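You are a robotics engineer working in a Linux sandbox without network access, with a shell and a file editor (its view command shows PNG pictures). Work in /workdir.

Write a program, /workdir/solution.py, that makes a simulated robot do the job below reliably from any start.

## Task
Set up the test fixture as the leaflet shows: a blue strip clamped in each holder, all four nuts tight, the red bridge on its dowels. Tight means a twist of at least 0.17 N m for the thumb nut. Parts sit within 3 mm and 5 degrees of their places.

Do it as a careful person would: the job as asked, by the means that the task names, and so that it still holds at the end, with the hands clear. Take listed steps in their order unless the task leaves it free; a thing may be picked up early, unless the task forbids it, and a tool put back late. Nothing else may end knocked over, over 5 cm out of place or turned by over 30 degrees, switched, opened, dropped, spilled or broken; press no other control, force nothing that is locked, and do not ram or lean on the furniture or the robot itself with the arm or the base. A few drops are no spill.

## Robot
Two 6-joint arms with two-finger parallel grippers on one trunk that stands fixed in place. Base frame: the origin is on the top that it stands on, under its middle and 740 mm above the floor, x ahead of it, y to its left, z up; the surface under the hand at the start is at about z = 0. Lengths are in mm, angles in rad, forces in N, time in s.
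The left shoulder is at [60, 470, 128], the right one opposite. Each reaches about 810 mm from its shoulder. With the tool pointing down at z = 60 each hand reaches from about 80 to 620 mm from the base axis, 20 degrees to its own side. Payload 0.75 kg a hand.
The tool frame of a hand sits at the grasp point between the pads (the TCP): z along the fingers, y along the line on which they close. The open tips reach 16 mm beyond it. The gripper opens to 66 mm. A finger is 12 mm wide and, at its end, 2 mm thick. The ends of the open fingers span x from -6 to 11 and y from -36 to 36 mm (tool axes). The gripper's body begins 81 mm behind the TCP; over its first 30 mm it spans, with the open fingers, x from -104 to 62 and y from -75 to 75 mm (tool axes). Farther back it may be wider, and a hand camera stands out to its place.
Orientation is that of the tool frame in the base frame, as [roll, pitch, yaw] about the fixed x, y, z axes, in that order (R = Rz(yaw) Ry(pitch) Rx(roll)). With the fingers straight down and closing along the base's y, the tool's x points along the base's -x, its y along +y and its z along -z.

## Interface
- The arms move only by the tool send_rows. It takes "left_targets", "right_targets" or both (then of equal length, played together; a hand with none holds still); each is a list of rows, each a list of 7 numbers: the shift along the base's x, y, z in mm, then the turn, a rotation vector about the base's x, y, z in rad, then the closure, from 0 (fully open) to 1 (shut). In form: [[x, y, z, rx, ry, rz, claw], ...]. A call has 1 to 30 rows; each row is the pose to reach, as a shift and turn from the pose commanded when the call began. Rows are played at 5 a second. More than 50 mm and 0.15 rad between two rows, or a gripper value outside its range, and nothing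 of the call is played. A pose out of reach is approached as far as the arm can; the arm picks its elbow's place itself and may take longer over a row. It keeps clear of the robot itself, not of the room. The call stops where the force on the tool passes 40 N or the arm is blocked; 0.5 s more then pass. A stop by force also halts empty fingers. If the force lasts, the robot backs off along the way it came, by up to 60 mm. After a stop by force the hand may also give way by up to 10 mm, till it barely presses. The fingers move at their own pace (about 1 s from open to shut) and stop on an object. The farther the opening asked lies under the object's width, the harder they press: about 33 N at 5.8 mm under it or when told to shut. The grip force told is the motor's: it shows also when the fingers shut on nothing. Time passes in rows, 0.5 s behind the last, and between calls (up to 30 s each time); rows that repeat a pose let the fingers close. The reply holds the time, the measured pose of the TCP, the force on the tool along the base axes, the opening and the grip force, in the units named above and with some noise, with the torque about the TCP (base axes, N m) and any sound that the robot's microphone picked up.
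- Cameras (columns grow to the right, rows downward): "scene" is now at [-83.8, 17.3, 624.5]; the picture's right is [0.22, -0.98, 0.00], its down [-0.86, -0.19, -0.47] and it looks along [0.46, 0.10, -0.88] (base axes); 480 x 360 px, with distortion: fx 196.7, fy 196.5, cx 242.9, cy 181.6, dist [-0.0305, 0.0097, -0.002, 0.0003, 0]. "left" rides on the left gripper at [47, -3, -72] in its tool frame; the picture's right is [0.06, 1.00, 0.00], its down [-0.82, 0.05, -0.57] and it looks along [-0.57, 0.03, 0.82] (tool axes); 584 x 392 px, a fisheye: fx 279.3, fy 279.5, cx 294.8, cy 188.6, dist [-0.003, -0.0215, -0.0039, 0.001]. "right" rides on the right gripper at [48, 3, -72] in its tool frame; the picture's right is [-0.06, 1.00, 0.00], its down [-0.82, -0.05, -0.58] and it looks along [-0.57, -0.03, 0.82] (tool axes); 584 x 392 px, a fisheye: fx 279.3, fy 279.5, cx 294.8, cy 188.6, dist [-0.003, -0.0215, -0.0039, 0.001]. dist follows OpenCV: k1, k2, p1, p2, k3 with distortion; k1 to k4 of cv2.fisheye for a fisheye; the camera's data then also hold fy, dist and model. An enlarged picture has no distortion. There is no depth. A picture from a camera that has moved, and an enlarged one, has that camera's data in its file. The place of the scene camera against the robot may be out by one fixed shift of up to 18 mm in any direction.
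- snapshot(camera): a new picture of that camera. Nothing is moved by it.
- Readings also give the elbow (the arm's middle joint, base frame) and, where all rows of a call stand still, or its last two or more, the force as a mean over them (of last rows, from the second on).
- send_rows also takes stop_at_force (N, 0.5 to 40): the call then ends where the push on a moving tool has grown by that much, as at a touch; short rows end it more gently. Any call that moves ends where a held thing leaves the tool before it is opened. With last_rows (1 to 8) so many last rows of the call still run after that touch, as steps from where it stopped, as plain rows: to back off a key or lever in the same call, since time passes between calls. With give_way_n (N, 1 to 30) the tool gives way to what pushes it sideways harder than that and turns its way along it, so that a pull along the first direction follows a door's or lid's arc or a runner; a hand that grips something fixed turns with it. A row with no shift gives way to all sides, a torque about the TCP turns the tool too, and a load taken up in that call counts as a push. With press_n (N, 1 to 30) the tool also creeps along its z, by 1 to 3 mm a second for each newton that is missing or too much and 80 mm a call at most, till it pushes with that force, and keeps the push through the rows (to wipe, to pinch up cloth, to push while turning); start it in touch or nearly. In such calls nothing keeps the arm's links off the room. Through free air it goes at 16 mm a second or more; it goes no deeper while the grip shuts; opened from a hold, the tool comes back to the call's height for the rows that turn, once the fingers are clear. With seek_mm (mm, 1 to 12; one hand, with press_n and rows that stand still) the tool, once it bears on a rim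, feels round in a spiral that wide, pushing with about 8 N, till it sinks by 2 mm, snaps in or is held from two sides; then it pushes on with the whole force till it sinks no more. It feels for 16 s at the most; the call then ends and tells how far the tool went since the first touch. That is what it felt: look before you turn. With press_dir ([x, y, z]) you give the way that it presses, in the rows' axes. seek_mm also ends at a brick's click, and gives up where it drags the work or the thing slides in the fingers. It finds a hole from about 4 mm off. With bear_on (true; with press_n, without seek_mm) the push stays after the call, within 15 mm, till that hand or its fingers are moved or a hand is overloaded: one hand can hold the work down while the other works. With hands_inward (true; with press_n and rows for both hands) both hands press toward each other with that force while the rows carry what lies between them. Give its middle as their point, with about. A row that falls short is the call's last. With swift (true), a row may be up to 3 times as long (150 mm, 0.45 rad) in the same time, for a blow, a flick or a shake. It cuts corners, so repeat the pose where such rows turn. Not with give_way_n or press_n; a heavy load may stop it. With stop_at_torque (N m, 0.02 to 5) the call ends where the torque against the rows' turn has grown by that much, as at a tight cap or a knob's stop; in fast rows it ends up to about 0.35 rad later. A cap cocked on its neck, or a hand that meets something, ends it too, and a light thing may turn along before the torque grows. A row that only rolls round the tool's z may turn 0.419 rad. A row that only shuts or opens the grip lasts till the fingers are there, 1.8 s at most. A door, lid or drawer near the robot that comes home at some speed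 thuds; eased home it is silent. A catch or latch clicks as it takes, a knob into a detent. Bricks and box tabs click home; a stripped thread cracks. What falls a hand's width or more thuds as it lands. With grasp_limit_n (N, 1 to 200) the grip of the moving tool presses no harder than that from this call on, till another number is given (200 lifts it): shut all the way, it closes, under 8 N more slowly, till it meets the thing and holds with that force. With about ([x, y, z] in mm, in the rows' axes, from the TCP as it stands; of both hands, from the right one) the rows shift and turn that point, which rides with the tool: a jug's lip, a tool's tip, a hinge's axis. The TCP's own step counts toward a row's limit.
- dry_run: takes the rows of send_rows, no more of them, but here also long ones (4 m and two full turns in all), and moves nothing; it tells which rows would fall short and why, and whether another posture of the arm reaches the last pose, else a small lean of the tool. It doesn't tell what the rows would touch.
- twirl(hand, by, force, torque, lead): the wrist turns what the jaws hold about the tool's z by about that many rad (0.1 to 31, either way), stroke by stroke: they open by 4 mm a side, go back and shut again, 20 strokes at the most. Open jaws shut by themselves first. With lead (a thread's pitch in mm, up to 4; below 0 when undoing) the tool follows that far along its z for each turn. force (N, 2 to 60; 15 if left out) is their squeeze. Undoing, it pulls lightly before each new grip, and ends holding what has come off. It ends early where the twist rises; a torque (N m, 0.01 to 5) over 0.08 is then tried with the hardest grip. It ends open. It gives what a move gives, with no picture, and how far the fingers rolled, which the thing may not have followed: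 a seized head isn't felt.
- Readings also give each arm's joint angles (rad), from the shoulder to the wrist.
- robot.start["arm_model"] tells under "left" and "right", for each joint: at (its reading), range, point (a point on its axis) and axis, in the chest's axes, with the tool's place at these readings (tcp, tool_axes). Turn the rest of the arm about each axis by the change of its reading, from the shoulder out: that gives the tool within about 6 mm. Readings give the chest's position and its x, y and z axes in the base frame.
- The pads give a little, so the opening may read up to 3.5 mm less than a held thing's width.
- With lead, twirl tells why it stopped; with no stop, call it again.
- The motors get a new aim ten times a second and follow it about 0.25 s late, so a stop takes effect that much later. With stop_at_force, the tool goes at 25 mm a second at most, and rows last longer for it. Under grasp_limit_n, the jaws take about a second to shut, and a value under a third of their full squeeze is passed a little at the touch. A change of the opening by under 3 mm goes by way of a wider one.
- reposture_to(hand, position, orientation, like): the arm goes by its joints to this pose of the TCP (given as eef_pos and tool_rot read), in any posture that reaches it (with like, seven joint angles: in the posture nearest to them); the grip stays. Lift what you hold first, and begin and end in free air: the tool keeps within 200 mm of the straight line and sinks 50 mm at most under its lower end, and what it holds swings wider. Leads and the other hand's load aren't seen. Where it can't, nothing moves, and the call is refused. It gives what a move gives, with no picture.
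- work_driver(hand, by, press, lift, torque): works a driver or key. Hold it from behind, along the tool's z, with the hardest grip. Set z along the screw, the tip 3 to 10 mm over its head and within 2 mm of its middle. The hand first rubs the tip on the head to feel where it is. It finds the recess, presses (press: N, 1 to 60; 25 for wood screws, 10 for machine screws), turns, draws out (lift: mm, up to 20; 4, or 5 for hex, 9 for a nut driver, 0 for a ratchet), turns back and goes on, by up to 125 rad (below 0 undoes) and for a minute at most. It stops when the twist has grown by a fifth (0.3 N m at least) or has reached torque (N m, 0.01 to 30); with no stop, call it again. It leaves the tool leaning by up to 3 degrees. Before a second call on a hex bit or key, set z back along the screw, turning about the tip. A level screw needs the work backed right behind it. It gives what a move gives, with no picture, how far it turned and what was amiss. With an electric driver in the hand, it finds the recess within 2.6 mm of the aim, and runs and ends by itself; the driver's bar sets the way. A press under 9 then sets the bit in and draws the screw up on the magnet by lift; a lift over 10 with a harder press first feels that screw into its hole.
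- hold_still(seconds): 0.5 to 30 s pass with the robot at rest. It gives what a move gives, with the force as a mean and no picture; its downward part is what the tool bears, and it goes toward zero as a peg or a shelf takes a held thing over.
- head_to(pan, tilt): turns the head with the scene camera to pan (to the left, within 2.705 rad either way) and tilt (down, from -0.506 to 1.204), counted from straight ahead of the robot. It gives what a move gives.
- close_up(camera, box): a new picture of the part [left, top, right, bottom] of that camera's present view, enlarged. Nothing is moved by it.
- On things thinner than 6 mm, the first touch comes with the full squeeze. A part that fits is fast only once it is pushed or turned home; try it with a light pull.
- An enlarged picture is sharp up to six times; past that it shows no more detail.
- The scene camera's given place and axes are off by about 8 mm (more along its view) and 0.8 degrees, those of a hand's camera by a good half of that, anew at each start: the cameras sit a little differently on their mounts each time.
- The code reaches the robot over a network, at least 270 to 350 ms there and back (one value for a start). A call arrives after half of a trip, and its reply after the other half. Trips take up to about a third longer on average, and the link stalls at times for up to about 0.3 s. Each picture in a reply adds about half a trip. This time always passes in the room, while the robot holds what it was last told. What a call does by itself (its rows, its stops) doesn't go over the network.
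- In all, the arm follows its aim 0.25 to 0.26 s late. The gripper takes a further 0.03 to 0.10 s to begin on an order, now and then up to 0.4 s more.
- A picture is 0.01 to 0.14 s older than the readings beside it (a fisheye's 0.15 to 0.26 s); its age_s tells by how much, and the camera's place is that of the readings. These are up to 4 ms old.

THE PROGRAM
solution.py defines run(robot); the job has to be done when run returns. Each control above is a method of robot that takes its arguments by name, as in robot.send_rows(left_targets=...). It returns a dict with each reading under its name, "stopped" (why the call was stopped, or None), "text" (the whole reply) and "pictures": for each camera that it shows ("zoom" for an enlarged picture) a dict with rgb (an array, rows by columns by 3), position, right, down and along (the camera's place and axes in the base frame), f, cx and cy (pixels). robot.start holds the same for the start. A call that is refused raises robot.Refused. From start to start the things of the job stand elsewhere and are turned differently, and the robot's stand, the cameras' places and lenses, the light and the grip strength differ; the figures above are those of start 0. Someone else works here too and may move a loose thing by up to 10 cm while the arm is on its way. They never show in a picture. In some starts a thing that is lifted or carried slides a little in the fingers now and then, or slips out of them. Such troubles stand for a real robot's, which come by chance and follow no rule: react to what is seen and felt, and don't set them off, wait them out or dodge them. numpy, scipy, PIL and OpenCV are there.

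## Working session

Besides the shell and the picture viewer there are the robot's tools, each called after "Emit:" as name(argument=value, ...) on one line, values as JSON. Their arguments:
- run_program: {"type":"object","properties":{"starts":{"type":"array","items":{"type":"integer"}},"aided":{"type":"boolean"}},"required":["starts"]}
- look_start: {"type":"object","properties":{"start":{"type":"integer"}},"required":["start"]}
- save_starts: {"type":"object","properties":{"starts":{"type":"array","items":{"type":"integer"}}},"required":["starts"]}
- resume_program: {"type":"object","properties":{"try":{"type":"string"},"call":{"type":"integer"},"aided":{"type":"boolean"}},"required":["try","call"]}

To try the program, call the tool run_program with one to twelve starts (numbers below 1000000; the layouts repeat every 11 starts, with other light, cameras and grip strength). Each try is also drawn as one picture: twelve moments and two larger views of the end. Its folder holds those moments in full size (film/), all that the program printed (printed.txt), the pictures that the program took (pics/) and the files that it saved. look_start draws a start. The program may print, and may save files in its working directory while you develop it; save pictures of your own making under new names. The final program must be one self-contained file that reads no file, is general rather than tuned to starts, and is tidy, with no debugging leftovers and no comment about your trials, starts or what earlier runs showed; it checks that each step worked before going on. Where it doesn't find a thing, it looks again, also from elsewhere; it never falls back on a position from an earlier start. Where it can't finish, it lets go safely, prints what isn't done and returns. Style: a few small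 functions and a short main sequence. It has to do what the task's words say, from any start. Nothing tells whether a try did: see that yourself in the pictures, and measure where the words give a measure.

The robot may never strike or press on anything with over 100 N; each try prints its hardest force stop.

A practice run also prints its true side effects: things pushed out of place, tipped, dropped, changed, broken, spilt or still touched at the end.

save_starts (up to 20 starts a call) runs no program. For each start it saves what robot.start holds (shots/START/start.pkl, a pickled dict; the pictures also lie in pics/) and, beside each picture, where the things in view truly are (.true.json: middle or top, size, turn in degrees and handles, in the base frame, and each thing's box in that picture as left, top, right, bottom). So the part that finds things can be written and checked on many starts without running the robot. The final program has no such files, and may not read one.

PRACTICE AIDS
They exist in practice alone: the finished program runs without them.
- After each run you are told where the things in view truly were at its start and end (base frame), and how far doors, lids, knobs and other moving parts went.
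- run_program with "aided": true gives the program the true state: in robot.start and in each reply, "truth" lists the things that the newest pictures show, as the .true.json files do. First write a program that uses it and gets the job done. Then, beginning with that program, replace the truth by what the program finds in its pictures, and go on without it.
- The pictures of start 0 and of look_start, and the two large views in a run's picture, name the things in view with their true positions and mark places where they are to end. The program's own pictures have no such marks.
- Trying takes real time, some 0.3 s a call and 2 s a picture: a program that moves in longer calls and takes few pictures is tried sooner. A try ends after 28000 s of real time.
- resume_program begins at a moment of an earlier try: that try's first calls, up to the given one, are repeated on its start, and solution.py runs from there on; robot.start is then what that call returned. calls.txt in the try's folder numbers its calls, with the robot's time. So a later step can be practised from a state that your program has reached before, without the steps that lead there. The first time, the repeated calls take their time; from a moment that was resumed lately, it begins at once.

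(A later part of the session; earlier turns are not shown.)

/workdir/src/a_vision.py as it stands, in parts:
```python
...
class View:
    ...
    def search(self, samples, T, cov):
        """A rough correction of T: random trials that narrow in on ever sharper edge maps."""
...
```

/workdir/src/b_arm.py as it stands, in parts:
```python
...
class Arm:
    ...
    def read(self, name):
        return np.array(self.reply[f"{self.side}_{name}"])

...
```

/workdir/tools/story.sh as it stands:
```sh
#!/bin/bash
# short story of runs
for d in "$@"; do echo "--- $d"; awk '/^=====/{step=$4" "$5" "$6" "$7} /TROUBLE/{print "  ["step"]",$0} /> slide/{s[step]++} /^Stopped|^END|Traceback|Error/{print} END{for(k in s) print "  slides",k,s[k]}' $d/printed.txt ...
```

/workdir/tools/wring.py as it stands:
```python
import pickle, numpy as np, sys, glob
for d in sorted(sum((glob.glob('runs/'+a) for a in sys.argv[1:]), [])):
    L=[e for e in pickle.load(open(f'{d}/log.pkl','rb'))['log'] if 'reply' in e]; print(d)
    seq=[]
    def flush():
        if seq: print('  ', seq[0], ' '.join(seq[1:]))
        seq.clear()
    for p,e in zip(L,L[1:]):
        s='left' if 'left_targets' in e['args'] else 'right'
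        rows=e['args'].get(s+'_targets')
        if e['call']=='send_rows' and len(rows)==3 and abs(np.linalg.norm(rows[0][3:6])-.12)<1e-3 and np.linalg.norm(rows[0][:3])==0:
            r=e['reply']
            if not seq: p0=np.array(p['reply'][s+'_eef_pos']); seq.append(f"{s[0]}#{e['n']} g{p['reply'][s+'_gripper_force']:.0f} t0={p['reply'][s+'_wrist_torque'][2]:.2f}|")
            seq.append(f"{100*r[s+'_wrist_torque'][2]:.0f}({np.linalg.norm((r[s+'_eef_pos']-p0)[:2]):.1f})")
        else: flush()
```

Emit:
run_program(starts=[31,62,66,68,69,70,71,72,74,76,78,79])

```text
start 31: the program ran to its end; ended at 3943 s after 2504 calls; force stops 0; side effects: none; picture: runs/019_start31/film.png
truly, at the start (base frame, mm): strip holder middle [15.0, 227.0, 11.0], turned -105.0 degrees; test strip middle [174.0, 298.0, 21.0], turned -97.0 degrees; clamp disc middle [78.0, -170.0, 9.0], turned -97.0 degrees; clamp disc middle [71.0, -230.0, 9.0], turned -97.0 degrees; strip holder middle [9.0, 316.0, 11.0], turned -93.0 degrees; test strip middle [168.0, 248.0, 21.0], turned -97.0 degrees; clamp disc middle [64.0, -289.0, 9.0], turned -97.0 degrees; clamp disc middle [57.0, -349.0, 9.0], turned -97.0 degrees; shadow bridge middle [167.0, -151.0, 23.0], turned -81.0 degrees; thumb nut middle [13.0, -162.0, 12.0], turned -97.0 degrees; thumb nut middle [6.0, -222.0, 12.0], turned -97.0 degrees; thumb nut middle [-1.0, -282.0, 12.0], turned -97.0 degrees; thumb nut middle [-9.0, -341.0, 12.0], turned -97.0 degrees; strip carton middle [540.0, 560.0, 23.0], turned -83.0 degrees; leaflet middle [430.0, 155.0, 133.0], turned -95.0 degrees; strip rest middle [171.0, 273.0, 10.0], turned -97.0 degrees
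truly, at the end (base frame, mm): strip holder middle [130.0, -8.0, 55.0], turned -90.0 degrees; test strip middle [130.0, 103.0, 40.0], turned -90.0 degrees; clamp disc middle [180.0, 103.0, 46.0], turned -107.0 degrees; clamp disc middle [80.0, 103.0, 46.0], turned -97.0 degrees; strip holder middle [130.0, 103.0, 33.0], turned -90.0 degrees; test strip middle [130.0, -8.0, 62.0], turned 90.0 degrees; clamp disc middle [179.0, -7.0, 68.0], turned -176.0 degrees; clamp disc middle [80.0, -8.0, 68.0], turned -107.0 degrees; shadow bridge middle [167.0, -151.0, 23.0], turned -81.0 degrees; thumb nut middle [180.0, 102.0, 58.0], turned -153.0 degrees; thumb nut middle [80.0, 102.0, 58.0], turned -141.0 degrees; thumb nut middle [179.0, -8.0, 80.0], turned 27.0 degrees; thumb nut middle [80.0, -8.0, 86.0], turned -133.0 degrees; strip rest middle [171.0, 272.0, 10.0], turned -97.0 degrees; leaflet middle [430.0, 155.0, 133.0], turned -95.0 degrees; clamp tray middle [37.0, -255.0, 5.0], turned -96.0 degrees

start 62: the program ran to its end; ended at 2173 s after 1212 calls; force stops 0; side effects: none; picture: runs/019_start62/film.png
truly, at the start (base frame, mm): strip holder middle [68.0, 234.0, 11.0], turned -65.0 degrees; test strip middle [247.0, 287.0, 21.0], turned -85.0 degrees; clamp disc middle [104.0, -129.0, 9.0], turned -97.0 degrees; clamp disc middle [97.0, -188.0, 9.0], turned -97.0 degrees; strip holder middle [75.0, 331.0, 11.0], turned -74.0 degrees; test strip middle [252.0, 237.0, 21.0], turned -85.0 degrees; clamp disc middle [89.0, -248.0, 9.0], turned -97.0 degrees; clamp disc middle [82.0, -307.0, 9.0], turned -97.0 degrees; shadow bridge middle [248.0, -201.0, 23.0], turned -86.0 degrees; thumb nut middle [38.0, -121.0, 12.0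], turned -97.0 degrees; thumb nut middle [31.0, -180.0, 12.0], turned -97.0 degrees; thumb nut middle [24.0, -240.0, 12.0], turned -97.0 degrees; thumb nut middle [17.0, -300.0, 12.0], turned -97.0 degrees; strip carton middle [540.0, 560.0, 23.0], turned -83.0 degrees; strip rest middle [249.0, 262.0, 10.0], turned -85.0 degrees; leaflet middle [430.0, -49.0, 133.0], turned -100.0 degrees
truly, at the end (base frame, mm): strip holder middle [130.0, -7.0, 55.0], turned -90.0 degrees; test strip middle [129.0, 103.0, 40.0], turned -90.0 degrees; clamp disc middle [180.0, 102.0, 46.0], turned -101.0 degrees; clamp disc middle [80.0, 103.0, 46.0], turned -88.0 degrees; strip holder middle [129.0, 102.0, 33.0], turned -90.0 degrees; test strip middle [130.0, -7.0, 62.0], turned -90.0 degrees; clamp disc middle [180.0, -8.0, 68.0], turned -104.0 degrees; clamp disc middle [80.0, -9.0, 68.0], turned -91.0 degrees; shadow bridge middle [130.0, 102.0, 37.0], turned -90.0 degrees; thumb nut middle [180.0, 102.0, 58.0], turned -145.0 degrees; thumb nut middle [80.0, 102.0, 58.0], turned -139.0 degrees; thumb nut middle [180.0, -8.0, 80.0], turned -156.0 degrees; thumb nut middle [80.0, -8.0, 80.0], turned -150.0 degrees; strip rest middle [249.0, 262.0, 10.0], turned -85.0 degrees; clamp tray middle [61.0, -214.0, 5.0], turned -97.0 degrees; strip carton middle [540.0, 560.0, 23.0], turned -83.0 degrees

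start 66: the program ran to its end; ended at 1980 s after 1076 calls; force stops 0; side effects: none; picture: runs/019_start66/film.png
truly, at the start (base frame, mm): strip holder middle [24.0, 239.0, 11.0], turned -65.0 degrees; test strip middle [177.0, 303.0, 21.0], turned -97.0 degrees; clamp disc middle [80.0, -131.0, 9.0], turned -92.0 degrees; clamp disc middle [79.0, -191.0, 9.0], turned -92.0 degrees; strip holder middle [-8.0, 336.0, 11.0], turned -93.0 degrees; test strip middle [171.0, 253.0, 21.0], turned -97.0 degrees; clamp disc middle [77.0, -251.0, 9.0], turned -92.0 degrees; clamp disc middle [76.0, -311.0, 9.0], turned -92.0 degrees; shadow bridge middle [213.0, -145.0, 23.0], turned -105.0 degrees; thumb nut middle [15.0, -129.0, 12.0], turned -92.0 degrees; thumb nut middle [13.0, -189.0, 12.0], turned -92.0 degrees; thumb nut middle [11.0, -249.0, 12.0], turned -92.0 degrees; thumb nut middle [10.0, -309.0, 12.0], turned -92.0 degrees; strip rest middle [174.0, 278.0, 10.0], turned -97.0 degrees; strip carton middle [540.0, 560.0, 23.0], turned -83.0 degrees
truly, at the end (base frame, mm): strip holder middle [129.0, -8.0, 55.0], turned -90.0 degrees; test strip middle [130.0, 103.0, 40.0], turned -90.0 degrees; clamp disc middle [180.0, 103.0, 46.0], turned -102.0 degrees; clamp disc middle [80.0, 102.0, 46.0], turned -93.0 degrees; strip holder middle [130.0, 103.0, 33.0], turned -90.0 degrees; test strip middle [129.0, -7.0, 62.0], turned -90.0 degrees; clamp disc middle [180.0, -8.0, 68.0], turned -105.0 degrees; clamp disc middle [80.0, -9.0, 68.0], turned -93.0 degrees; shadow bridge middle [130.0, 102.0, 37.0], turned -90.0 degrees; thumb nut middle [180.0, 102.0, 58.0], turned -170.0 degrees; thumb nut middle [80.0, 102.0, 58.0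], turned -145.0 degrees; thumb nut middle [180.0, -8.0, 80.0], turned -158.0 degrees; thumb nut middle [80.0, -8.0, 80.0], turned -155.0 degrees; strip rest middle [174.0, 278.0, 10.0], turned -97.0 degrees; clamp tray middle [50.0, -221.0, 5.0], turned -92.0 degrees; strip carton middle [540.0, 560.0, 23.0], turned -83.0 degrees

start 68: the program ran to its end; ended at 1918 s after 1049 calls; force stops 0; side effects: none; picture: runs/019_start68/film.png
truly, at the start (base frame, mm): strip holder middle [178.0, -186.0, 11.0], turned 89.0 degrees; test strip middle [30.0, -234.0, 21.0], turned 113.0 degrees; clamp disc middle [186.0, 206.0, 9.0], turned 84.0 degrees; clamp disc middle [192.0, 265.0, 9.0], turned 84.0 degrees; strip holder middle [261.0, -269.0, 11.0], turned 86.0 degrees; test strip middle [10.0, -188.0, 21.0], turned 113.0 degrees; clamp disc middle [198.0, 325.0, 9.0], turned 84.0 degrees; clamp disc middle [205.0, 385.0, 9.0], turned 84.0 degrees; shadow bridge middle [-36.0, 119.0, 23.0], turned 71.0 degrees; thumb nut middle [251.0, 199.0, 12.0], turned 84.0 degrees; thumb nut middle [258.0, 258.0, 12.0], turned 84.0 degrees; thumb nut middle [264.0, 318.0, 12.0], turned 84.0 degrees; thumb nut middle [270.0, 378.0, 12.0], turned 84.0 degrees; clamp tray middle [227.0, 292.0, 5.0], turned 84.0 degrees
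truly, at the end (base frame, mm): strip holder middle [120.0, 59.0, 55.0], turned 90.0 degrees; test strip middle [121.0, -52.0, 40.0], turned 90.0 degrees; clamp disc middle [70.0, -51.0, 46.0], turned 91.0 degrees; clamp disc middle [170.0, -51.0, 46.0], turned 60.0 degrees; strip holder middle [120.0, -51.0, 33.0], turned 90.0 degrees; test strip middle [120.0, 58.0, 62.0], turned 90.0 degrees; clamp disc middle [71.0, 58.0, 68.0], turned 42.0 degrees; clamp disc middle [170.0, 59.0, 68.0], turned 32.0 degrees; shadow bridge middle [120.0, -52.0, 37.0], turned 90.0 degrees; thumb nut middle [70.0, -52.0, 58.0], turned 15.0 degrees; thumb nut middle [170.0, -52.0, 58.0], turned 19.0 degrees; thumb nut middle [70.0, 58.0, 80.0], turned 27.0 degrees; thumb nut middle [170.0, 58.0, 80.0], turned -18.0 degrees; clamp tray middle [223.0, 288.0, 5.0], turned 83.0 degrees; strip rest middle [20.0, -211.0, 10.0], turned 113.0 degrees

start 69: the program ran to its end; ended at 1856 s after 1045 calls; force stops 0; side effects: none; picture: runs/019_start69/film.png
truly, at the start (base frame, mm): strip holder middle [10.0, 230.0, 11.0], turned -69.0 degrees; test strip middle [232.0, 276.0, 21.0], turned -115.0 degrees; clamp disc middle [68.0, -143.0, 9.0], turned -72.0 degrees; clamp disc middle [86.0, -200.0, 9.0], turned -72.0 degrees; strip holder middle [18.0, 319.0, 11.0], turned -74.0 degrees; test strip middle [211.0, 230.0, 21.0], turned -115.0 degrees; clamp disc middle [104.0, -257.0, 9.0], turned -72.0 degrees; clamp disc middle [123.0, -314.0, 9.0], turned -72.0 degrees; shadow bridge middle [256.0, -154.0, 23.0], turned -77.0 degrees; thumb nut middle [5.0, -163.0, 12.0], turned -72.0 degrees; thumb nut middle [23.0, -220.0, 12.0], turned -72.0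 degrees; thumb nut middle [42.0, -277.0, 12.0], turned -72.0 degrees; thumb nut middle [60.0, -334.0, 12.0], turned -72.0 degrees; strip rest middle [221.0, 253.0, 10.0], turned -115.0 degrees; strip carton middle [540.0, 560.0, 23.0], turned -83.0 degrees
truly, at the end (base frame, mm): strip holder middle [131.0, -8.0, 55.0], turned -90.0 degrees; test strip middle [129.0, 102.0, 40.0], turned -90.0 degrees; clamp disc middle [180.0, 101.0, 46.0], turned -82.0 degrees; clamp disc middle [80.0, 103.0, 46.0], turned -66.0 degrees; strip holder middle [129.0, 102.0, 33.0], turned -90.0 degrees; test strip middle [131.0, -7.0, 62.0], turned -90.0 degrees; clamp disc middle [180.0, -8.0, 68.0], turned -70.0 degrees; clamp disc middle [80.0, -9.0, 68.0], turned 173.0 degrees; shadow bridge middle [130.0, 102.0, 37.0], turned -90.0 degrees; thumb nut middle [180.0, 102.0, 58.0], turned -128.0 degrees; thumb nut middle [80.0, 102.0, 58.0], turned -119.0 degrees; thumb nut middle [180.0, -8.0, 80.0], turned -125.0 degrees; thumb nut middle [80.0, -8.0, 80.0], turned -105.0 degrees; strip rest middle [221.0, 253.0, 10.0], turned -115.0 degrees; clamp tray middle [65.0, -238.0, 5.0], turned -72.0 degrees; leaflet middle [434.0, 93.0, 133.0], turned -94.0 degrees

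start 70: the program ran to its end; ended at 1814 s after 993 calls; force stops 0; side effects: none; picture: runs/019_start70/film.png
truly, at the start (base frame, mm): strip holder middle [46.0, 222.0, 11.0], turned -80.0 degrees; test strip middle [233.0, 303.0, 21.0], turned -91.0 degrees; clamp disc middle [113.0, -145.0, 9.0], turned -95.0 degrees; clamp disc middle [108.0, -205.0, 9.0], turned -95.0 degrees; strip holder middle [73.0, 308.0, 11.0], turned -92.0 degrees; test strip middle [232.0, 253.0, 21.0], turned -91.0 degrees; clamp disc middle [103.0, -265.0, 9.0], turned -95.0 degrees; clamp disc middle [99.0, -324.0, 9.0], turned -95.0 degrees; shadow bridge middle [262.0, -155.0, 23.0], turned -95.0 degrees; thumb nut middle [47.0, -140.0, 12.0], turned -95.0 degrees; thumb nut middle [42.0, -199.0, 12.0], turned -95.0 degrees; thumb nut middle [38.0, -259.0, 12.0], turned -95.0 degrees; thumb nut middle [33.0, -319.0, 12.0], turned -95.0 degrees; strip carton middle [540.0, 560.0, 23.0], turned -83.0 degrees; strip rest middle [233.0, 278.0, 10.0], turned -91.0 degrees; clamp tray middle [74.0, -232.0, 5.0], turned -95.0 degrees
truly, at the end (base frame, mm): strip holder middle [130.0, -7.0, 55.0], turned -90.0 degrees; test strip middle [130.0, 103.0, 40.0], turned -90.0 degrees; clamp disc middle [180.0, 102.0, 46.0], turned -95.0 degrees; clamp disc middle [79.0, 102.0, 46.0], turned -84.0 degrees; strip holder middle [130.0, 103.0, 33.0], turned -90.0 degrees; test strip middle [130.0, -7.0, 62.0], turned -90.0 degrees; clamp disc middle [180.0, -8.0, 68.0], turned -91.0 degrees; clamp disc middle [79.0, -8.0, 68.0], turned -79.0 degrees; shadow bridge middle [130.0, 102.0, 37.0], turned -90.0 degrees; thumb nut middle [180.0, 102.0, 58.0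], turned -149.0 degrees; thumb nut middle [80.0, 102.0, 58.0], turned -138.0 degrees; thumb nut middle [180.0, -8.0, 80.0], turned -152.0 degrees; thumb nut middle [80.0, -8.0, 80.0], turned -143.0 degrees; strip rest middle [233.0, 278.0, 10.0], turned -91.0 degrees; clamp tray middle [74.0, -232.0, 5.0], turned -95.0 degrees; strip carton middle [540.0, 560.0, 23.0], turned -83.0 degrees

start 71: the program ran to its end; ended at 1907 s after 1063 calls; force stops 0; side effects: none; picture: runs/019_start71/film.png
truly, at the start (base frame, mm): strip holder middle [76.0, 223.0, 11.0], turned -59.0 degrees; test strip middle [270.0, 318.0, 21.0], turned -112.0 degrees; clamp disc middle [115.0, -139.0, 9.0], turned -96.0 degrees; clamp disc middle [109.0, -199.0, 9.0], turned -96.0 degrees; strip holder middle [71.0, 344.0, 11.0], turned -77.0 degrees; test strip middle [251.0, 272.0, 21.0], turned -112.0 degrees; clamp disc middle [103.0, -258.0, 9.0], turned -96.0 degrees; clamp disc middle [97.0, -318.0, 9.0], turned -96.0 degrees; shadow bridge middle [194.0, -219.0, 23.0], turned -92.0 degrees; thumb nut middle [50.0, -132.0, 12.0], turned -96.0 degrees; thumb nut middle [44.0, -192.0, 12.0], turned -96.0 degrees; thumb nut middle [38.0, -252.0, 12.0], turned -96.0 degrees; thumb nut middle [32.0, -312.0, 12.0], turned -96.0 degrees; strip carton middle [540.0, 560.0, 23.0], turned -83.0 degrees; strip rest middle [260.0, 295.0, 10.0], turned -112.0 degrees; gear carton middle [540.0, 820.0, 35.0], turned -97.0 degrees
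truly, at the end (base frame, mm): strip holder middle [130.0, -7.0, 55.0], turned -90.0 degrees; test strip middle [130.0, 103.0, 40.0], turned -90.0 degrees; clamp disc middle [180.0, 102.0, 46.0], turned -97.0 degrees; clamp disc middle [80.0, 102.0, 46.0], turned -79.0 degrees; strip holder middle [130.0, 102.0, 33.0], turned -90.0 degrees; test strip middle [130.0, -7.0, 62.0], turned -90.0 degrees; clamp disc middle [179.0, -8.0, 68.0], turned -98.0 degrees; clamp disc middle [80.0, -8.0, 68.0], turned -84.0 degrees; shadow bridge middle [130.0, 102.0, 37.0], turned -90.0 degrees; thumb nut middle [180.0, 102.0, 58.0], turned -147.0 degrees; thumb nut middle [80.0, 102.0, 58.0], turned -175.0 degrees; thumb nut middle [180.0, -8.0, 80.0], turned -168.0 degrees; thumb nut middle [80.0, -8.0, 80.0], turned -145.0 degrees; strip rest middle [260.0, 295.0, 10.0], turned -112.0 degrees; clamp tray middle [74.0, -225.0, 5.0], turned -96.0 degrees; strip carton middle [540.0, 560.0, 23.0], turned -83.0 degrees

start 72: the program ran to its end; ended at 1906 s after 1077 calls; force stops 0; side effects: none; picture: runs/019_start72/film.png
truly, at the start (base frame, mm): strip holder middle [-6.0, 250.0, 11.0], turned -98.0 degrees; test strip middle [212.0, 339.0, 21.0], turned -102.0 degrees; clamp disc middle [81.0, -144.0, 9.0], turned -93.0 degrees; clamp disc middle [77.0, -204.0, 9.0], turned -93.0 degrees; strip holder middle [36.0, 353.0, 11.0], turned -82.0 degrees; test strip middle [202.0, 290.0, 21.0], turned -102.0 degrees; clamp disc middle [74.0, -263.0, 9.0], turned -93.0 degrees; clamp disc middle [71.0, -323.0, 9.0], turned -93.0 degrees; shadow bridge middle [197.0, -170.0, 23.0], turned -61.0 degrees; thumb nut middle [15.0, -140.0,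 12.0], turned -93.0 degrees; thumb nut middle [11.0, -200.0, 12.0], turned -93.0 degrees; thumb nut middle [8.0, -260.0, 12.0], turned -93.0 degrees; thumb nut middle [5.0, -320.0, 12.0], turned -93.0 degrees; strip carton middle [540.0, 560.0, 23.0], turned -83.0 degrees; strip rest middle [207.0, 315.0, 10.0], turned -102.0 degrees; gear carton middle [540.0, 820.0, 35.0], turned -97.0 degrees
truly, at the end (base frame, mm): strip holder middle [130.0, -8.0, 55.0], turned -90.0 degrees; test strip middle [130.0, 102.0, 40.0], turned -90.0 degrees; clamp disc middle [180.0, 101.0, 46.0], turned -107.0 degrees; clamp disc middle [80.0, 102.0, 46.0], turned -93.0 degrees; strip holder middle [130.0, 101.0, 33.0], turned -90.0 degrees; test strip middle [130.0, -8.0, 62.0], turned -90.0 degrees; clamp disc middle [180.0, -9.0, 68.0], turned -105.0 degrees; clamp disc middle [80.0, -7.0, 68.0], turned -93.0 degrees; shadow bridge middle [130.0, 102.0, 37.0], turned -90.0 degrees; thumb nut middle [180.0, 102.0, 58.0], turned -151.0 degrees; thumb nut middle [80.0, 102.0, 58.0], turned -159.0 degrees; thumb nut middle [180.0, -8.0, 80.0], turned -158.0 degrees; thumb nut middle [80.0, -8.0, 80.0], turned -155.0 degrees; strip rest middle [207.0, 315.0, 10.0], turned -102.0 degrees; clamp tray middle [44.0, -232.0, 5.0], turned -93.0 degrees; strip carton middle [540.0, 560.0, 23.0], turned -83.0 degrees

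start 74: the program ran to its end; ended at 2080 s after 1125 calls; force stops 0; side effects: none; picture: runs/019_start74/film.png
truly, at the start (base frame, mm): strip holder middle [205.0, -198.0, 11.0], turned 75.0 degrees; test strip middle [-13.0, -260.0, 21.0], turned 104.0 degrees; clamp disc middle [184.0, 193.0, 9.0], turned 83.0 degrees; clamp disc middle [191.0, 253.0, 9.0], turned 83.0 degrees; strip holder middle [223.0, -300.0, 11.0], turned 68.0 degrees; test strip middle [-25.0, -212.0, 21.0], turned 104.0 degrees; clamp disc middle [199.0, 312.0, 9.0], turned 83.0 degrees; clamp disc middle [206.0, 372.0, 9.0], turned 83.0 degrees; shadow bridge middle [-27.0, 116.0, 23.0], turned 106.0 degrees; thumb nut middle [249.0, 185.0, 12.0], turned 83.0 degrees; thumb nut middle [257.0, 244.0, 12.0], turned 83.0 degrees; thumb nut middle [264.0, 304.0, 12.0], turned 83.0 degrees; thumb nut middle [272.0, 364.0, 12.0], turned 83.0 degrees; clamp tray middle [227.0, 278.0, 5.0], turned 83.0 degrees
truly, at the end (base frame, mm): strip holder middle [119.0, 59.0, 55.0], turned 90.0 degrees; test strip middle [120.0, -51.0, 40.0], turned 90.0 degrees; clamp disc middle [70.0, -51.0, 46.0], turned 90.0 degrees; clamp disc middle [170.0, -51.0, 46.0], turned 59.0 degrees; strip holder middle [120.0, -51.0, 33.0], turned 90.0 degrees; test strip middle [120.0, 59.0, 62.0], turned 90.0 degrees; clamp disc middle [70.0, 59.0, 68.0], turned 38.0 degrees; clamp disc middle [170.0, 59.0, 68.0], turned 33.0 degrees; shadow bridge middle [120.0, -52.0, 37.0], turned 90.0 degrees; thumb nut middle [70.0, -52.0, 58.0], turned 16.0 degrees; thumb nut middle [170.0, -52.0, 58.0], turned 22.0 degrees; thumb nut middle [70.0, 58.0, 80.0], turned -3.0 degrees;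 thumb nut middle [170.0, 58.0, 80.0], turned -10.0 degrees; clamp tray middle [227.0, 278.0, 5.0], turned 83.0 degrees; strip rest middle [-19.0, -236.0, 10.0], turned 104.0 degrees

start 76: the program ran to its end; ended at 1800 s after 1000 calls; force stops 0; side effects: none; picture: runs/019_start76/film.png
truly, at the start (base frame, mm): strip holder middle [15.0, 249.0, 11.0], turned -102.0 degrees; test strip middle [187.0, 279.0, 21.0], turned -126.0 degrees; clamp disc middle [129.0, -156.0, 9.0], turned -100.0 degrees; clamp disc middle [119.0, -215.0, 9.0], turned -100.0 degrees; strip holder middle [7.0, 337.0, 11.0], turned -75.0 degrees; test strip middle [158.0, 239.0, 21.0], turned -126.0 degrees; clamp disc middle [109.0, -274.0, 9.0], turned -100.0 degrees; clamp disc middle [99.0, -333.0, 9.0], turned -100.0 degrees; shadow bridge middle [276.0, -182.0, 23.0], turned -47.0 degrees; thumb nut middle [64.0, -145.0, 12.0], turned -100.0 degrees; thumb nut middle [54.0, -204.0, 12.0], turned -100.0 degrees; thumb nut middle [44.0, -263.0, 12.0], turned -100.0 degrees; thumb nut middle [34.0, -322.0, 12.0], turned -100.0 degrees; strip carton middle [540.0, 560.0, 23.0], turned -83.0 degrees; leaflet middle [403.0, 166.0, 133.0], turned -103.0 degrees; strip rest middle [172.0, 259.0, 10.0], turned -126.0 degrees
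truly, at the end (base frame, mm): strip holder middle [131.0, -8.0, 55.0], turned -90.0 degrees; test strip middle [129.0, 103.0, 40.0], turned -90.0 degrees; clamp disc middle [179.0, 102.0, 46.0], turned -97.0 degrees; clamp disc middle [79.0, 102.0, 46.0], turned -87.0 degrees; strip holder middle [129.0, 103.0, 33.0], turned -90.0 degrees; test strip middle [131.0, -8.0, 62.0], turned -90.0 degrees; clamp disc middle [180.0, -8.0, 68.0], turned -97.0 degrees; clamp disc middle [80.0, -9.0, 68.0], turned -81.0 degrees; shadow bridge middle [130.0, 102.0, 37.0], turned 90.0 degrees; thumb nut middle [180.0, 102.0, 58.0], turned -151.0 degrees; thumb nut middle [80.0, 102.0, 58.0], turned -143.0 degrees; thumb nut middle [180.0, -8.0, 80.0], turned -169.0 degrees; thumb nut middle [80.0, -8.0, 80.0], turned -145.0 degrees; strip rest middle [172.0, 259.0, 10.0], turned -126.0 degrees; leaflet middle [403.0, 166.0, 133.0], turned -103.0 degrees; clamp tray middle [82.0, -239.0, 5.0], turned -100.0 degrees

start 78: the program ran to its end; ended at 1040 s after 629 calls; force stops 0; side effects: none; picture: runs/019_start78/film.png
truly, at the start (base frame, mm): strip holder middle [200.0, -183.0, 11.0], turned 82.0 degrees; test strip middle [63.0, -218.0, 21.0], turned 84.0 degrees; clamp disc middle [192.0, 196.0, 9.0], turned 94.0 degrees; clamp disc middle [188.0, 255.0, 9.0], turned 94.0 degrees; strip holder middle [255.0, -273.0, 11.0], turned 74.0 degrees; test strip middle [68.0, -168.0, 21.0], turned 84.0 degrees; clamp disc middle [184.0, 315.0, 9.0], turned 94.0 degrees; clamp disc middle [180.0, 375.0, 9.0], turned 94.0 degrees; shadow bridge middle [17.0, 239.0, 23.0], turned 123.0 degrees; thumb nut middle [258.0, 200.0, 12.0], turned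 94.0 degrees; thumb nut middle [254.0, 260.0, 12.0], turned 94.0 degrees; thumb nut middle [250.0, 320.0, 12.0], turned 94.0 degrees; thumb nut middle [246.0, 379.0, 12.0], turned 94.0 degrees; clamp tray middle [218.0, 287.0, 5.0], turned 94.0 degrees
truly, at the end (base frame, mm): strip holder middle [120.0, 57.0, 55.0], turned 90.0 degrees; test strip middle [120.0, -52.0, 40.0], turned 90.0 degrees; clamp disc middle [70.0, -51.0, 46.0], turned 103.0 degrees; clamp disc middle [170.0, -53.0, 46.0], turned 73.0 degrees; strip holder middle [120.0, -52.0, 33.0], turned 90.0 degrees; test strip middle [120.0, 57.0, 62.0], turned 90.0 degrees; clamp disc middle [70.0, 58.0, 68.0], turned 54.0 degrees; clamp disc middle [170.0, 57.0, 68.0], turned 61.0 degrees; shadow bridge middle [17.0, 239.0, 23.0], turned 123.0 degrees; thumb nut middle [70.0, -52.0, 64.0], turned 60.0 degrees; thumb nut middle [170.0, -52.0, 64.0], turned 61.0 degrees; thumb nut middle [70.0, 58.0, 86.0], turned 44.0 degrees; thumb nut middle [71.0, 537.0, 13.0], turned 106.0 degrees; clamp tray middle [218.0, 287.0, 5.0], turned 94.0 degrees; strip rest middle [66.0, -193.0, 10.0], turned 84.0 degrees

start 79: the program ran to its end; ended at 1926 s after 1033 calls; force stops 0; side effects: none; picture: runs/019_start79/film.png
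truly, at the start (base frame, mm): strip holder middle [178.0, -186.0, 11.0], turned 89.0 degrees; test strip middle [30.0, -234.0, 21.0], turned 113.0 degrees; clamp disc middle [186.0, 206.0, 9.0], turned 84.0 degrees; clamp disc middle [192.0, 265.0, 9.0], turned 84.0 degrees; strip holder middle [261.0, -269.0, 11.0], turned 86.0 degrees; test strip middle [10.0, -188.0, 21.0], turned 113.0 degrees; clamp disc middle [198.0, 325.0, 9.0], turned 84.0 degrees; clamp disc middle [205.0, 385.0, 9.0], turned 84.0 degrees; shadow bridge middle [-36.0, 119.0, 23.0], turned 71.0 degrees; thumb nut middle [251.0, 199.0, 12.0], turned 84.0 degrees; thumb nut middle [258.0, 258.0, 12.0], turned 84.0 degrees; thumb nut middle [264.0, 318.0, 12.0], turned 84.0 degrees; thumb nut middle [270.0, 378.0, 12.0], turned 84.0 degrees; clamp tray middle [227.0, 292.0, 5.0], turned 84.0 degrees
truly, at the end (base frame, mm): strip holder middle [119.0, 58.0, 55.0], turned 90.0 degrees; test strip middle [120.0, -51.0, 40.0], turned 90.0 degrees; clamp disc middle [70.0, -51.0, 46.0], turned 91.0 degrees; clamp disc middle [170.0, -52.0, 46.0], turned 59.0 degrees; strip holder middle [120.0, -51.0, 33.0], turned 90.0 degrees; test strip middle [120.0, 59.0, 62.0], turned 90.0 degrees; clamp disc middle [70.0, 59.0, 68.0], turned 41.0 degrees; clamp disc middle [170.0, 59.0, 68.0], turned 33.0 degrees; shadow bridge middle [120.0, -52.0, 37.0], turned 90.0 degrees; thumb nut middle [70.0, -52.0, 58.0], turned 7.0 degrees; thumb nut middle [170.0, -52.0, 58.0], turned 12.0 degrees; thumb nut middle [70.0, 58.0, 80.0], turned -12.0 degrees; thumb nut middle [170.0, 58.0, 80.0], turned -12.0 degrees; clamp tray middle [227.0, 292.0, 5.0], turned 84.0 degrees; strip rest middle [20.0,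 -211.0, 10.0], turned 113.0 degrees
```

```bash
cd /workdir; cat > tmp/y019.txt <<'EOF'
019_start31 -97 N -153 -141 27 -133
019_start62 -97 N -145 -139 -156 -150
019_start66 -92 N -170 -145 -158 -155
019_start68 84 F 15 19 27 -18
019_start69 -72 N -128 -119 -125 -105
019_start70 -95 N -149 -138 -152 -143
019_start71 -96 N -147 -175 -168 -145
019_start72 -93 N -151 -159 -158 -155
019_start74 83 F 16 22 -3 -10
019_start76 -100 N -151 -143 -169 -145
019_start79 84 F 7 12 -12 -12
EOF
python3 tools/nutyaw.py < tmp/y019.txt | sed 's/ T0\.[0-9]*//g'
tools/story.sh runs/019_* | grep -v -E "cannot be taken|^END" | cut -c1-110 | sed -E 's/#[0-9]+//' | uniq -c; python3 tools/wring.py '019_start31' | sed -E 's/\([0-9.]*\) / /g; s/ t0=[-0-9.]*//' | head -26
```

```text
019_start31  36 |  28 | -172 |   3
019_start62  33 |  35 |  36 |  37
019_start66  58 |  40 |  37 |  39
019_start68  36 |  36 |  38 |  54
019_start69  36 |  40 |  37 |  38
019_start70  40 |  38 |  38 |  38
019_start71  38 |  74 |  53 |  38
019_start72  38 |  54 |  36 |  39
019_start74  31 |  29 |  33 |  41
019_start76  41 |  41 |  53 |  37
019_start79  41 |  39 |  40 |  42
      1 --- runs/019_start31
      1   [install strip holder ] TROUBLE  the strip holder is not where it was
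      1   [install strip holder ] TROUBLE  stopped in row 9 (left hand): the held thing left the tool; the command
      1   [install strip  ] TROUBLE  stopped in row 2 (left hand): the held thing left the tool; the commanded pos
      1   [install strip  ] TROUBLE  the fingers missed the strip
      1   [install strip  ] TROUBLE  stopped in row 2 (left hand): the held thing left the tool; the commanded pos
      2   [install thumb nut ] TROUBLE  stopped in row 9 (right hand): the held thing left the tool; the commanded
      7   [tighten [ 50. -58.] TROUBLE  a thumb nut does not get tight
      1   [tighten [ 50. -58.] TROUBLE  the fingers missed the thumb nut
      1   [tighten [ 50. -58.] TROUBLE  a thumb nut does not get tight
      1 Stopped: a thumb nut does not get tight. Not done: tighten a thumb nut, tighten a thumb nut, fit a bridge
      1 --- runs/019_start62
      1   [install strip holder ] TROUBLE  the strip holder is not where it was
      1   [install strip  ] TROUBLE  the strip does not sit in its place
      1 --- runs/019_start66
      1   [install strip holder ] TROUBLE  the strip holder is not where it was
      1   [install strip  ] TROUBLE  the strip does not sit in its place
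      1 --- runs/019_start68
      1   [install strip holder ] TROUBLE  stopped in row 8 (right hand): the held thing left the tool; the command
      1   [install thumb nut ] TROUBLE  stopped in row 8 (left hand): the held thing left the tool; the commanded 
      1   [install thumb nut ] TROUBLE  stopped in row 11 (left hand): the held thing left the tool; the commanded
      1 --- runs/019_start69
      1 --- runs/019_start70
      1   [install clamp disc ] TROUBLE  the clamp disc is not where it was
      1 --- runs/019_start71
      1 --- runs/019_start72
      1   [install clamp disc ] TROUBLE  stopped in row 9 (right hand): the held thing left the tool; the commande
      1   [install thumb nut ] TROUBLE  stopped in row 9 (right hand): the held thing left the tool; the commanded
      1 --- runs/019_start74
      2   [install strip  ] TROUBLE  the strip does not sit in its place
      1   [install thumb nut ] TROUBLE  stopped in row 8 (left hand): the held thing left the tool; the commanded 
      1 --- runs/019_start76
      1 --- runs/019_start78
      1   [install thumb nut ] TROUBLE  stopped in row 1 (left hand): the held thing left the tool; the commanded 
      1   [install thumb nut ] TROUBLE  the thumb nut is not where it was
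      1   [install thumb nut ] TROUBLE  stopped in row 9 (left hand): the held thing left the tool; the commanded 
      8   [install thumb nut ] TROUBLE  the thumb nut is not where it was
      1 Stopped: the thumb nut is not where it was. Not done: fit a thumb nut, tighten a thumb nut, tighten a thumb nu
      1 --- runs/019_start79
      1   [install strip holder ] TROUBLE  stopped in row 8 (right hand): the held thing left the tool; the command
runs/019_start31
   l#767 g21| 15 8 9 29 37 33 21 10 13(3.0)
   l#791 g21| 23 26 19 15 26 26 21 10 18(2.0)
   l#812 g21| 23 18 19 6 23 19 18 10 23(1.9)
   l#834 g21| 30 19 22 10 26 35 31 21 4(2.9)
   l#900 g21| 8 20 31 29 21 9 25 44 36(2.4)
   l#922 g21| 22 6 25 19 22 10 10 41 34(2.7)
   l#947 g21| 8 13 21 22 27 9 11 27 26(1.3)
   r#987 g21| 2 1 4 5 4 0 3 5 3(3.3)
   r#1011 g21| -1 0 8 -1 2 1 4 1 0(3.0)
   r#1032 g22| 5 1 4 2 2 2 6 6 4(2.7)
   r#1056 g21| -3 2 3 7 -1 3 0 5 5(2.5)
   r#1077 g21| 7 4 5 9 4 4 5 3 5(2.5)
   r#1099 g21| 3 2 0 1 6 5 7 5 3(2.4)
   r#1120 g21| 5 2 2 8 2 4 0 0 7(2.4)
   r#1141 g20| 5 9 4 5 -1 6 4 1 9(2.9)
   r#1175 g21| -2 4 2 1 3 0 6 4 3(2.8)
   r#1197 g21| 3 8 5 2 5 9 4 6 7(3.2)
   r#1219 g20| 5 4 4 2 2 0 5 1 3(2.1)
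   r#1240 g21| 3 4 6 5 3 3 8 7 -1(2.5)
   r#1260 g21| -2 5 4 1 2 3 5 8 2(2.5)
   r#1284 g21| 6 2 5 3 2 0 1 1 1(2.2)
   r#1305 g21| 0 3 3 4 2 -1 1 5 5(2.9)
   r#1328 g22| 1 3 3 9 8 5 10 0 3(2.4)
   r#1363 g21| 1 4 4 -3 -2 6 -4 1 2(1.7)
   r#1385 g21| 2 3 3 2 2 10 2 8 4(2.4)
```

```bash
cd /workdir; cat > tools/drops.py <<'EOF'
import re,glob,sys,numpy as np
for f in sorted(sum((glob.glob(f'runs/{a}/printed.txt') for a in sys.argv[1:]),[])):
    L=open(f).read().split('\n'); step=''
    for i,l in enumerate(L):
        if l.startswith('====='): step=' '.join(l.split()[4:]); inst='install' in l
        if 'TROUBLE' in l and ('left the tool' in l or 'slipped' in l) and inst and step in('thumb nut','clamp disc'):
            m=re.search(r'-> \[(.*?)\] \[(.*?)\]',L[i-1]); p=np.array(m[1].split(),float); seen=[]
            for k in L[i+1:i+400]:
                n=re.search(f'fit find {step} score (\\S+) .* at \\[(.*?)\\]',k)
                if n and float(n[1])>.5: seen.append((float(n[1]),np.array(n[2].split(),float)))
                if ' dry ' in k: break
            s=min(seen,key=lambda s:np.linalg.norm((s[1]-p)[:2])) if seen else None
            print(f[5:16],l.split()[1],step,p.round(),'lean',m[2].split()[1],'->',s and (s[0],(s[1]-p)[:2].round().tolist()))
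EOF
python3 tools/drops.py '01[4-9]_*'; grep -E "fit find thumb nut score 0.[5-9]|TROUBLE" runs/019_start78/printed.txt | tail -26 | sed -E 's/ d \[.*\] at/ at/; s/ +/ /g' | cut -c1-90 | head -16
```

```text
014_start28 #396 clamp disc [  67. -320.  128.] lean 0.8 -> (0.67, [-5.0, -6.0])
014_start28 #631 thumb nut [   4. -313.  118.] lean 0.6 -> (0.76, [-13.0, -22.0])
014_start31 #441 clamp disc [  54. -350.   72.] lean 20.8 -> (0.69, [-0.0, 8.0])
014_start31 #517 thumb nut [158.  -9. 129.] lean -12.9 -> (0.65, [173.0, -152.0])
015_start30 #262 clamp disc [181. 184. 138.] lean -0.8 -> (0.76, [8.0, 7.0])
015_start31 #287 clamp disc [  64. -232.  139.] lean -15.6 -> (0.72, [2.0, 2.0])
015_start35 #326 clamp disc [232. 383. 139.] lean -1.4 -> (0.73, [-5.0, -3.0])
016_start56 #310 clamp disc [165. 374. 134.] lean -1.2 -> (0.76, [-4.0, 4.0])
018_start30 #283 clamp disc [194. 303. 116.] lean -1.4 -> (0.77, [5.0, 5.0])
018_start57 #402 thumb nut [252. 197. 121.] lean -0.7 -> (0.76, [-1.0, 5.0])
018_start57 #421 thumb nut [251. 192. 141.] lean -0.7 -> (0.72, [11.0, 12.0])
018_start67 #234 clamp disc [152. 124. 138.] lean -1.1 -> (0.53, [-21.0, -3.0])
019_start31 #534 thumb nut [   6. -163.  132.] lean -16.2 -> (0.8, [9.0, -3.0])
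019_start31 #628 thumb nut [ -10. -280.  125.] lean -1.6 -> (0.64, [-35.0, -28.0])
019_start68 #471 thumb nut [279. 299. 109.] lean -1.3 -> (0.82, [-3.0, 5.0])
019_start68 #492 thumb nut [151. 131. 137.] lean -0.5 -> (0.7, [26.0, 56.0])
019_start72 #247 clamp disc [  68. -131.  138.] lean -15.9 -> (0.72, [1.0, -1.0])
019_start72 #471 thumb nut [   0. -189.  141.] lean -15.3 -> (0.73, [2.0, -9.0])
019_start74 #511 thumb nut [293. 381. 104.] lean -0.8 -> (0.76, [-1.0, 2.0])
019_start78 #352 thumb nut [271. 196. 138.] lean -1.1 -> (0.73, [13.0, 7.0])
019_start78 #486 thumb nut [262. 381. 133.] lean -1.4 -> (0.55, [-206.0, -323.0])
 fit find thumb nut score 0.84 size 303 at [257.36 323.85 4.71]
 fit find thumb nut score 0.85 size 336 at [257.88 324.98 3.17]
 fit find thumb nut score 0.86 size 304 at [261.51 265.03 3.76]
 fit find thumb nut score 0.81 size 243 at [257.51 324.83 3.64]
 fit find thumb nut score 0.82 size 297 at [253.5 384.07 3.86]
 fit find thumb nut score 0.87 size 335 at [254.19 385.02 1.94]
 fit find thumb nut score 0.83 size 303 at [257.75 324.98 2.68]
 fit find thumb nut score 0.80 size 244 at [254.29 384.52 3.24]
 fit find thumb nut score 0.82 size 306 at [254.23 384.53 2.07]
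TROUBLE #486 stopped in row 9 (left hand): the held thing left the tool; the commanded pos
 fit find thumb nut score 0.55 size 152 at [55.96 57.77 39.59]
TROUBLE #505 the thumb nut is not where it was
 fit find thumb nut score 0.54 size 152 at [56.15 57.81 39.48]
TROUBLE #523 the thumb nut is not where it was
 fit find thumb nut score 0.54 size 152 at [56.11 57.29 39.61]
 fit find thumb nut score 0.50 size 147 at [67.85 84.39 37.84]
```

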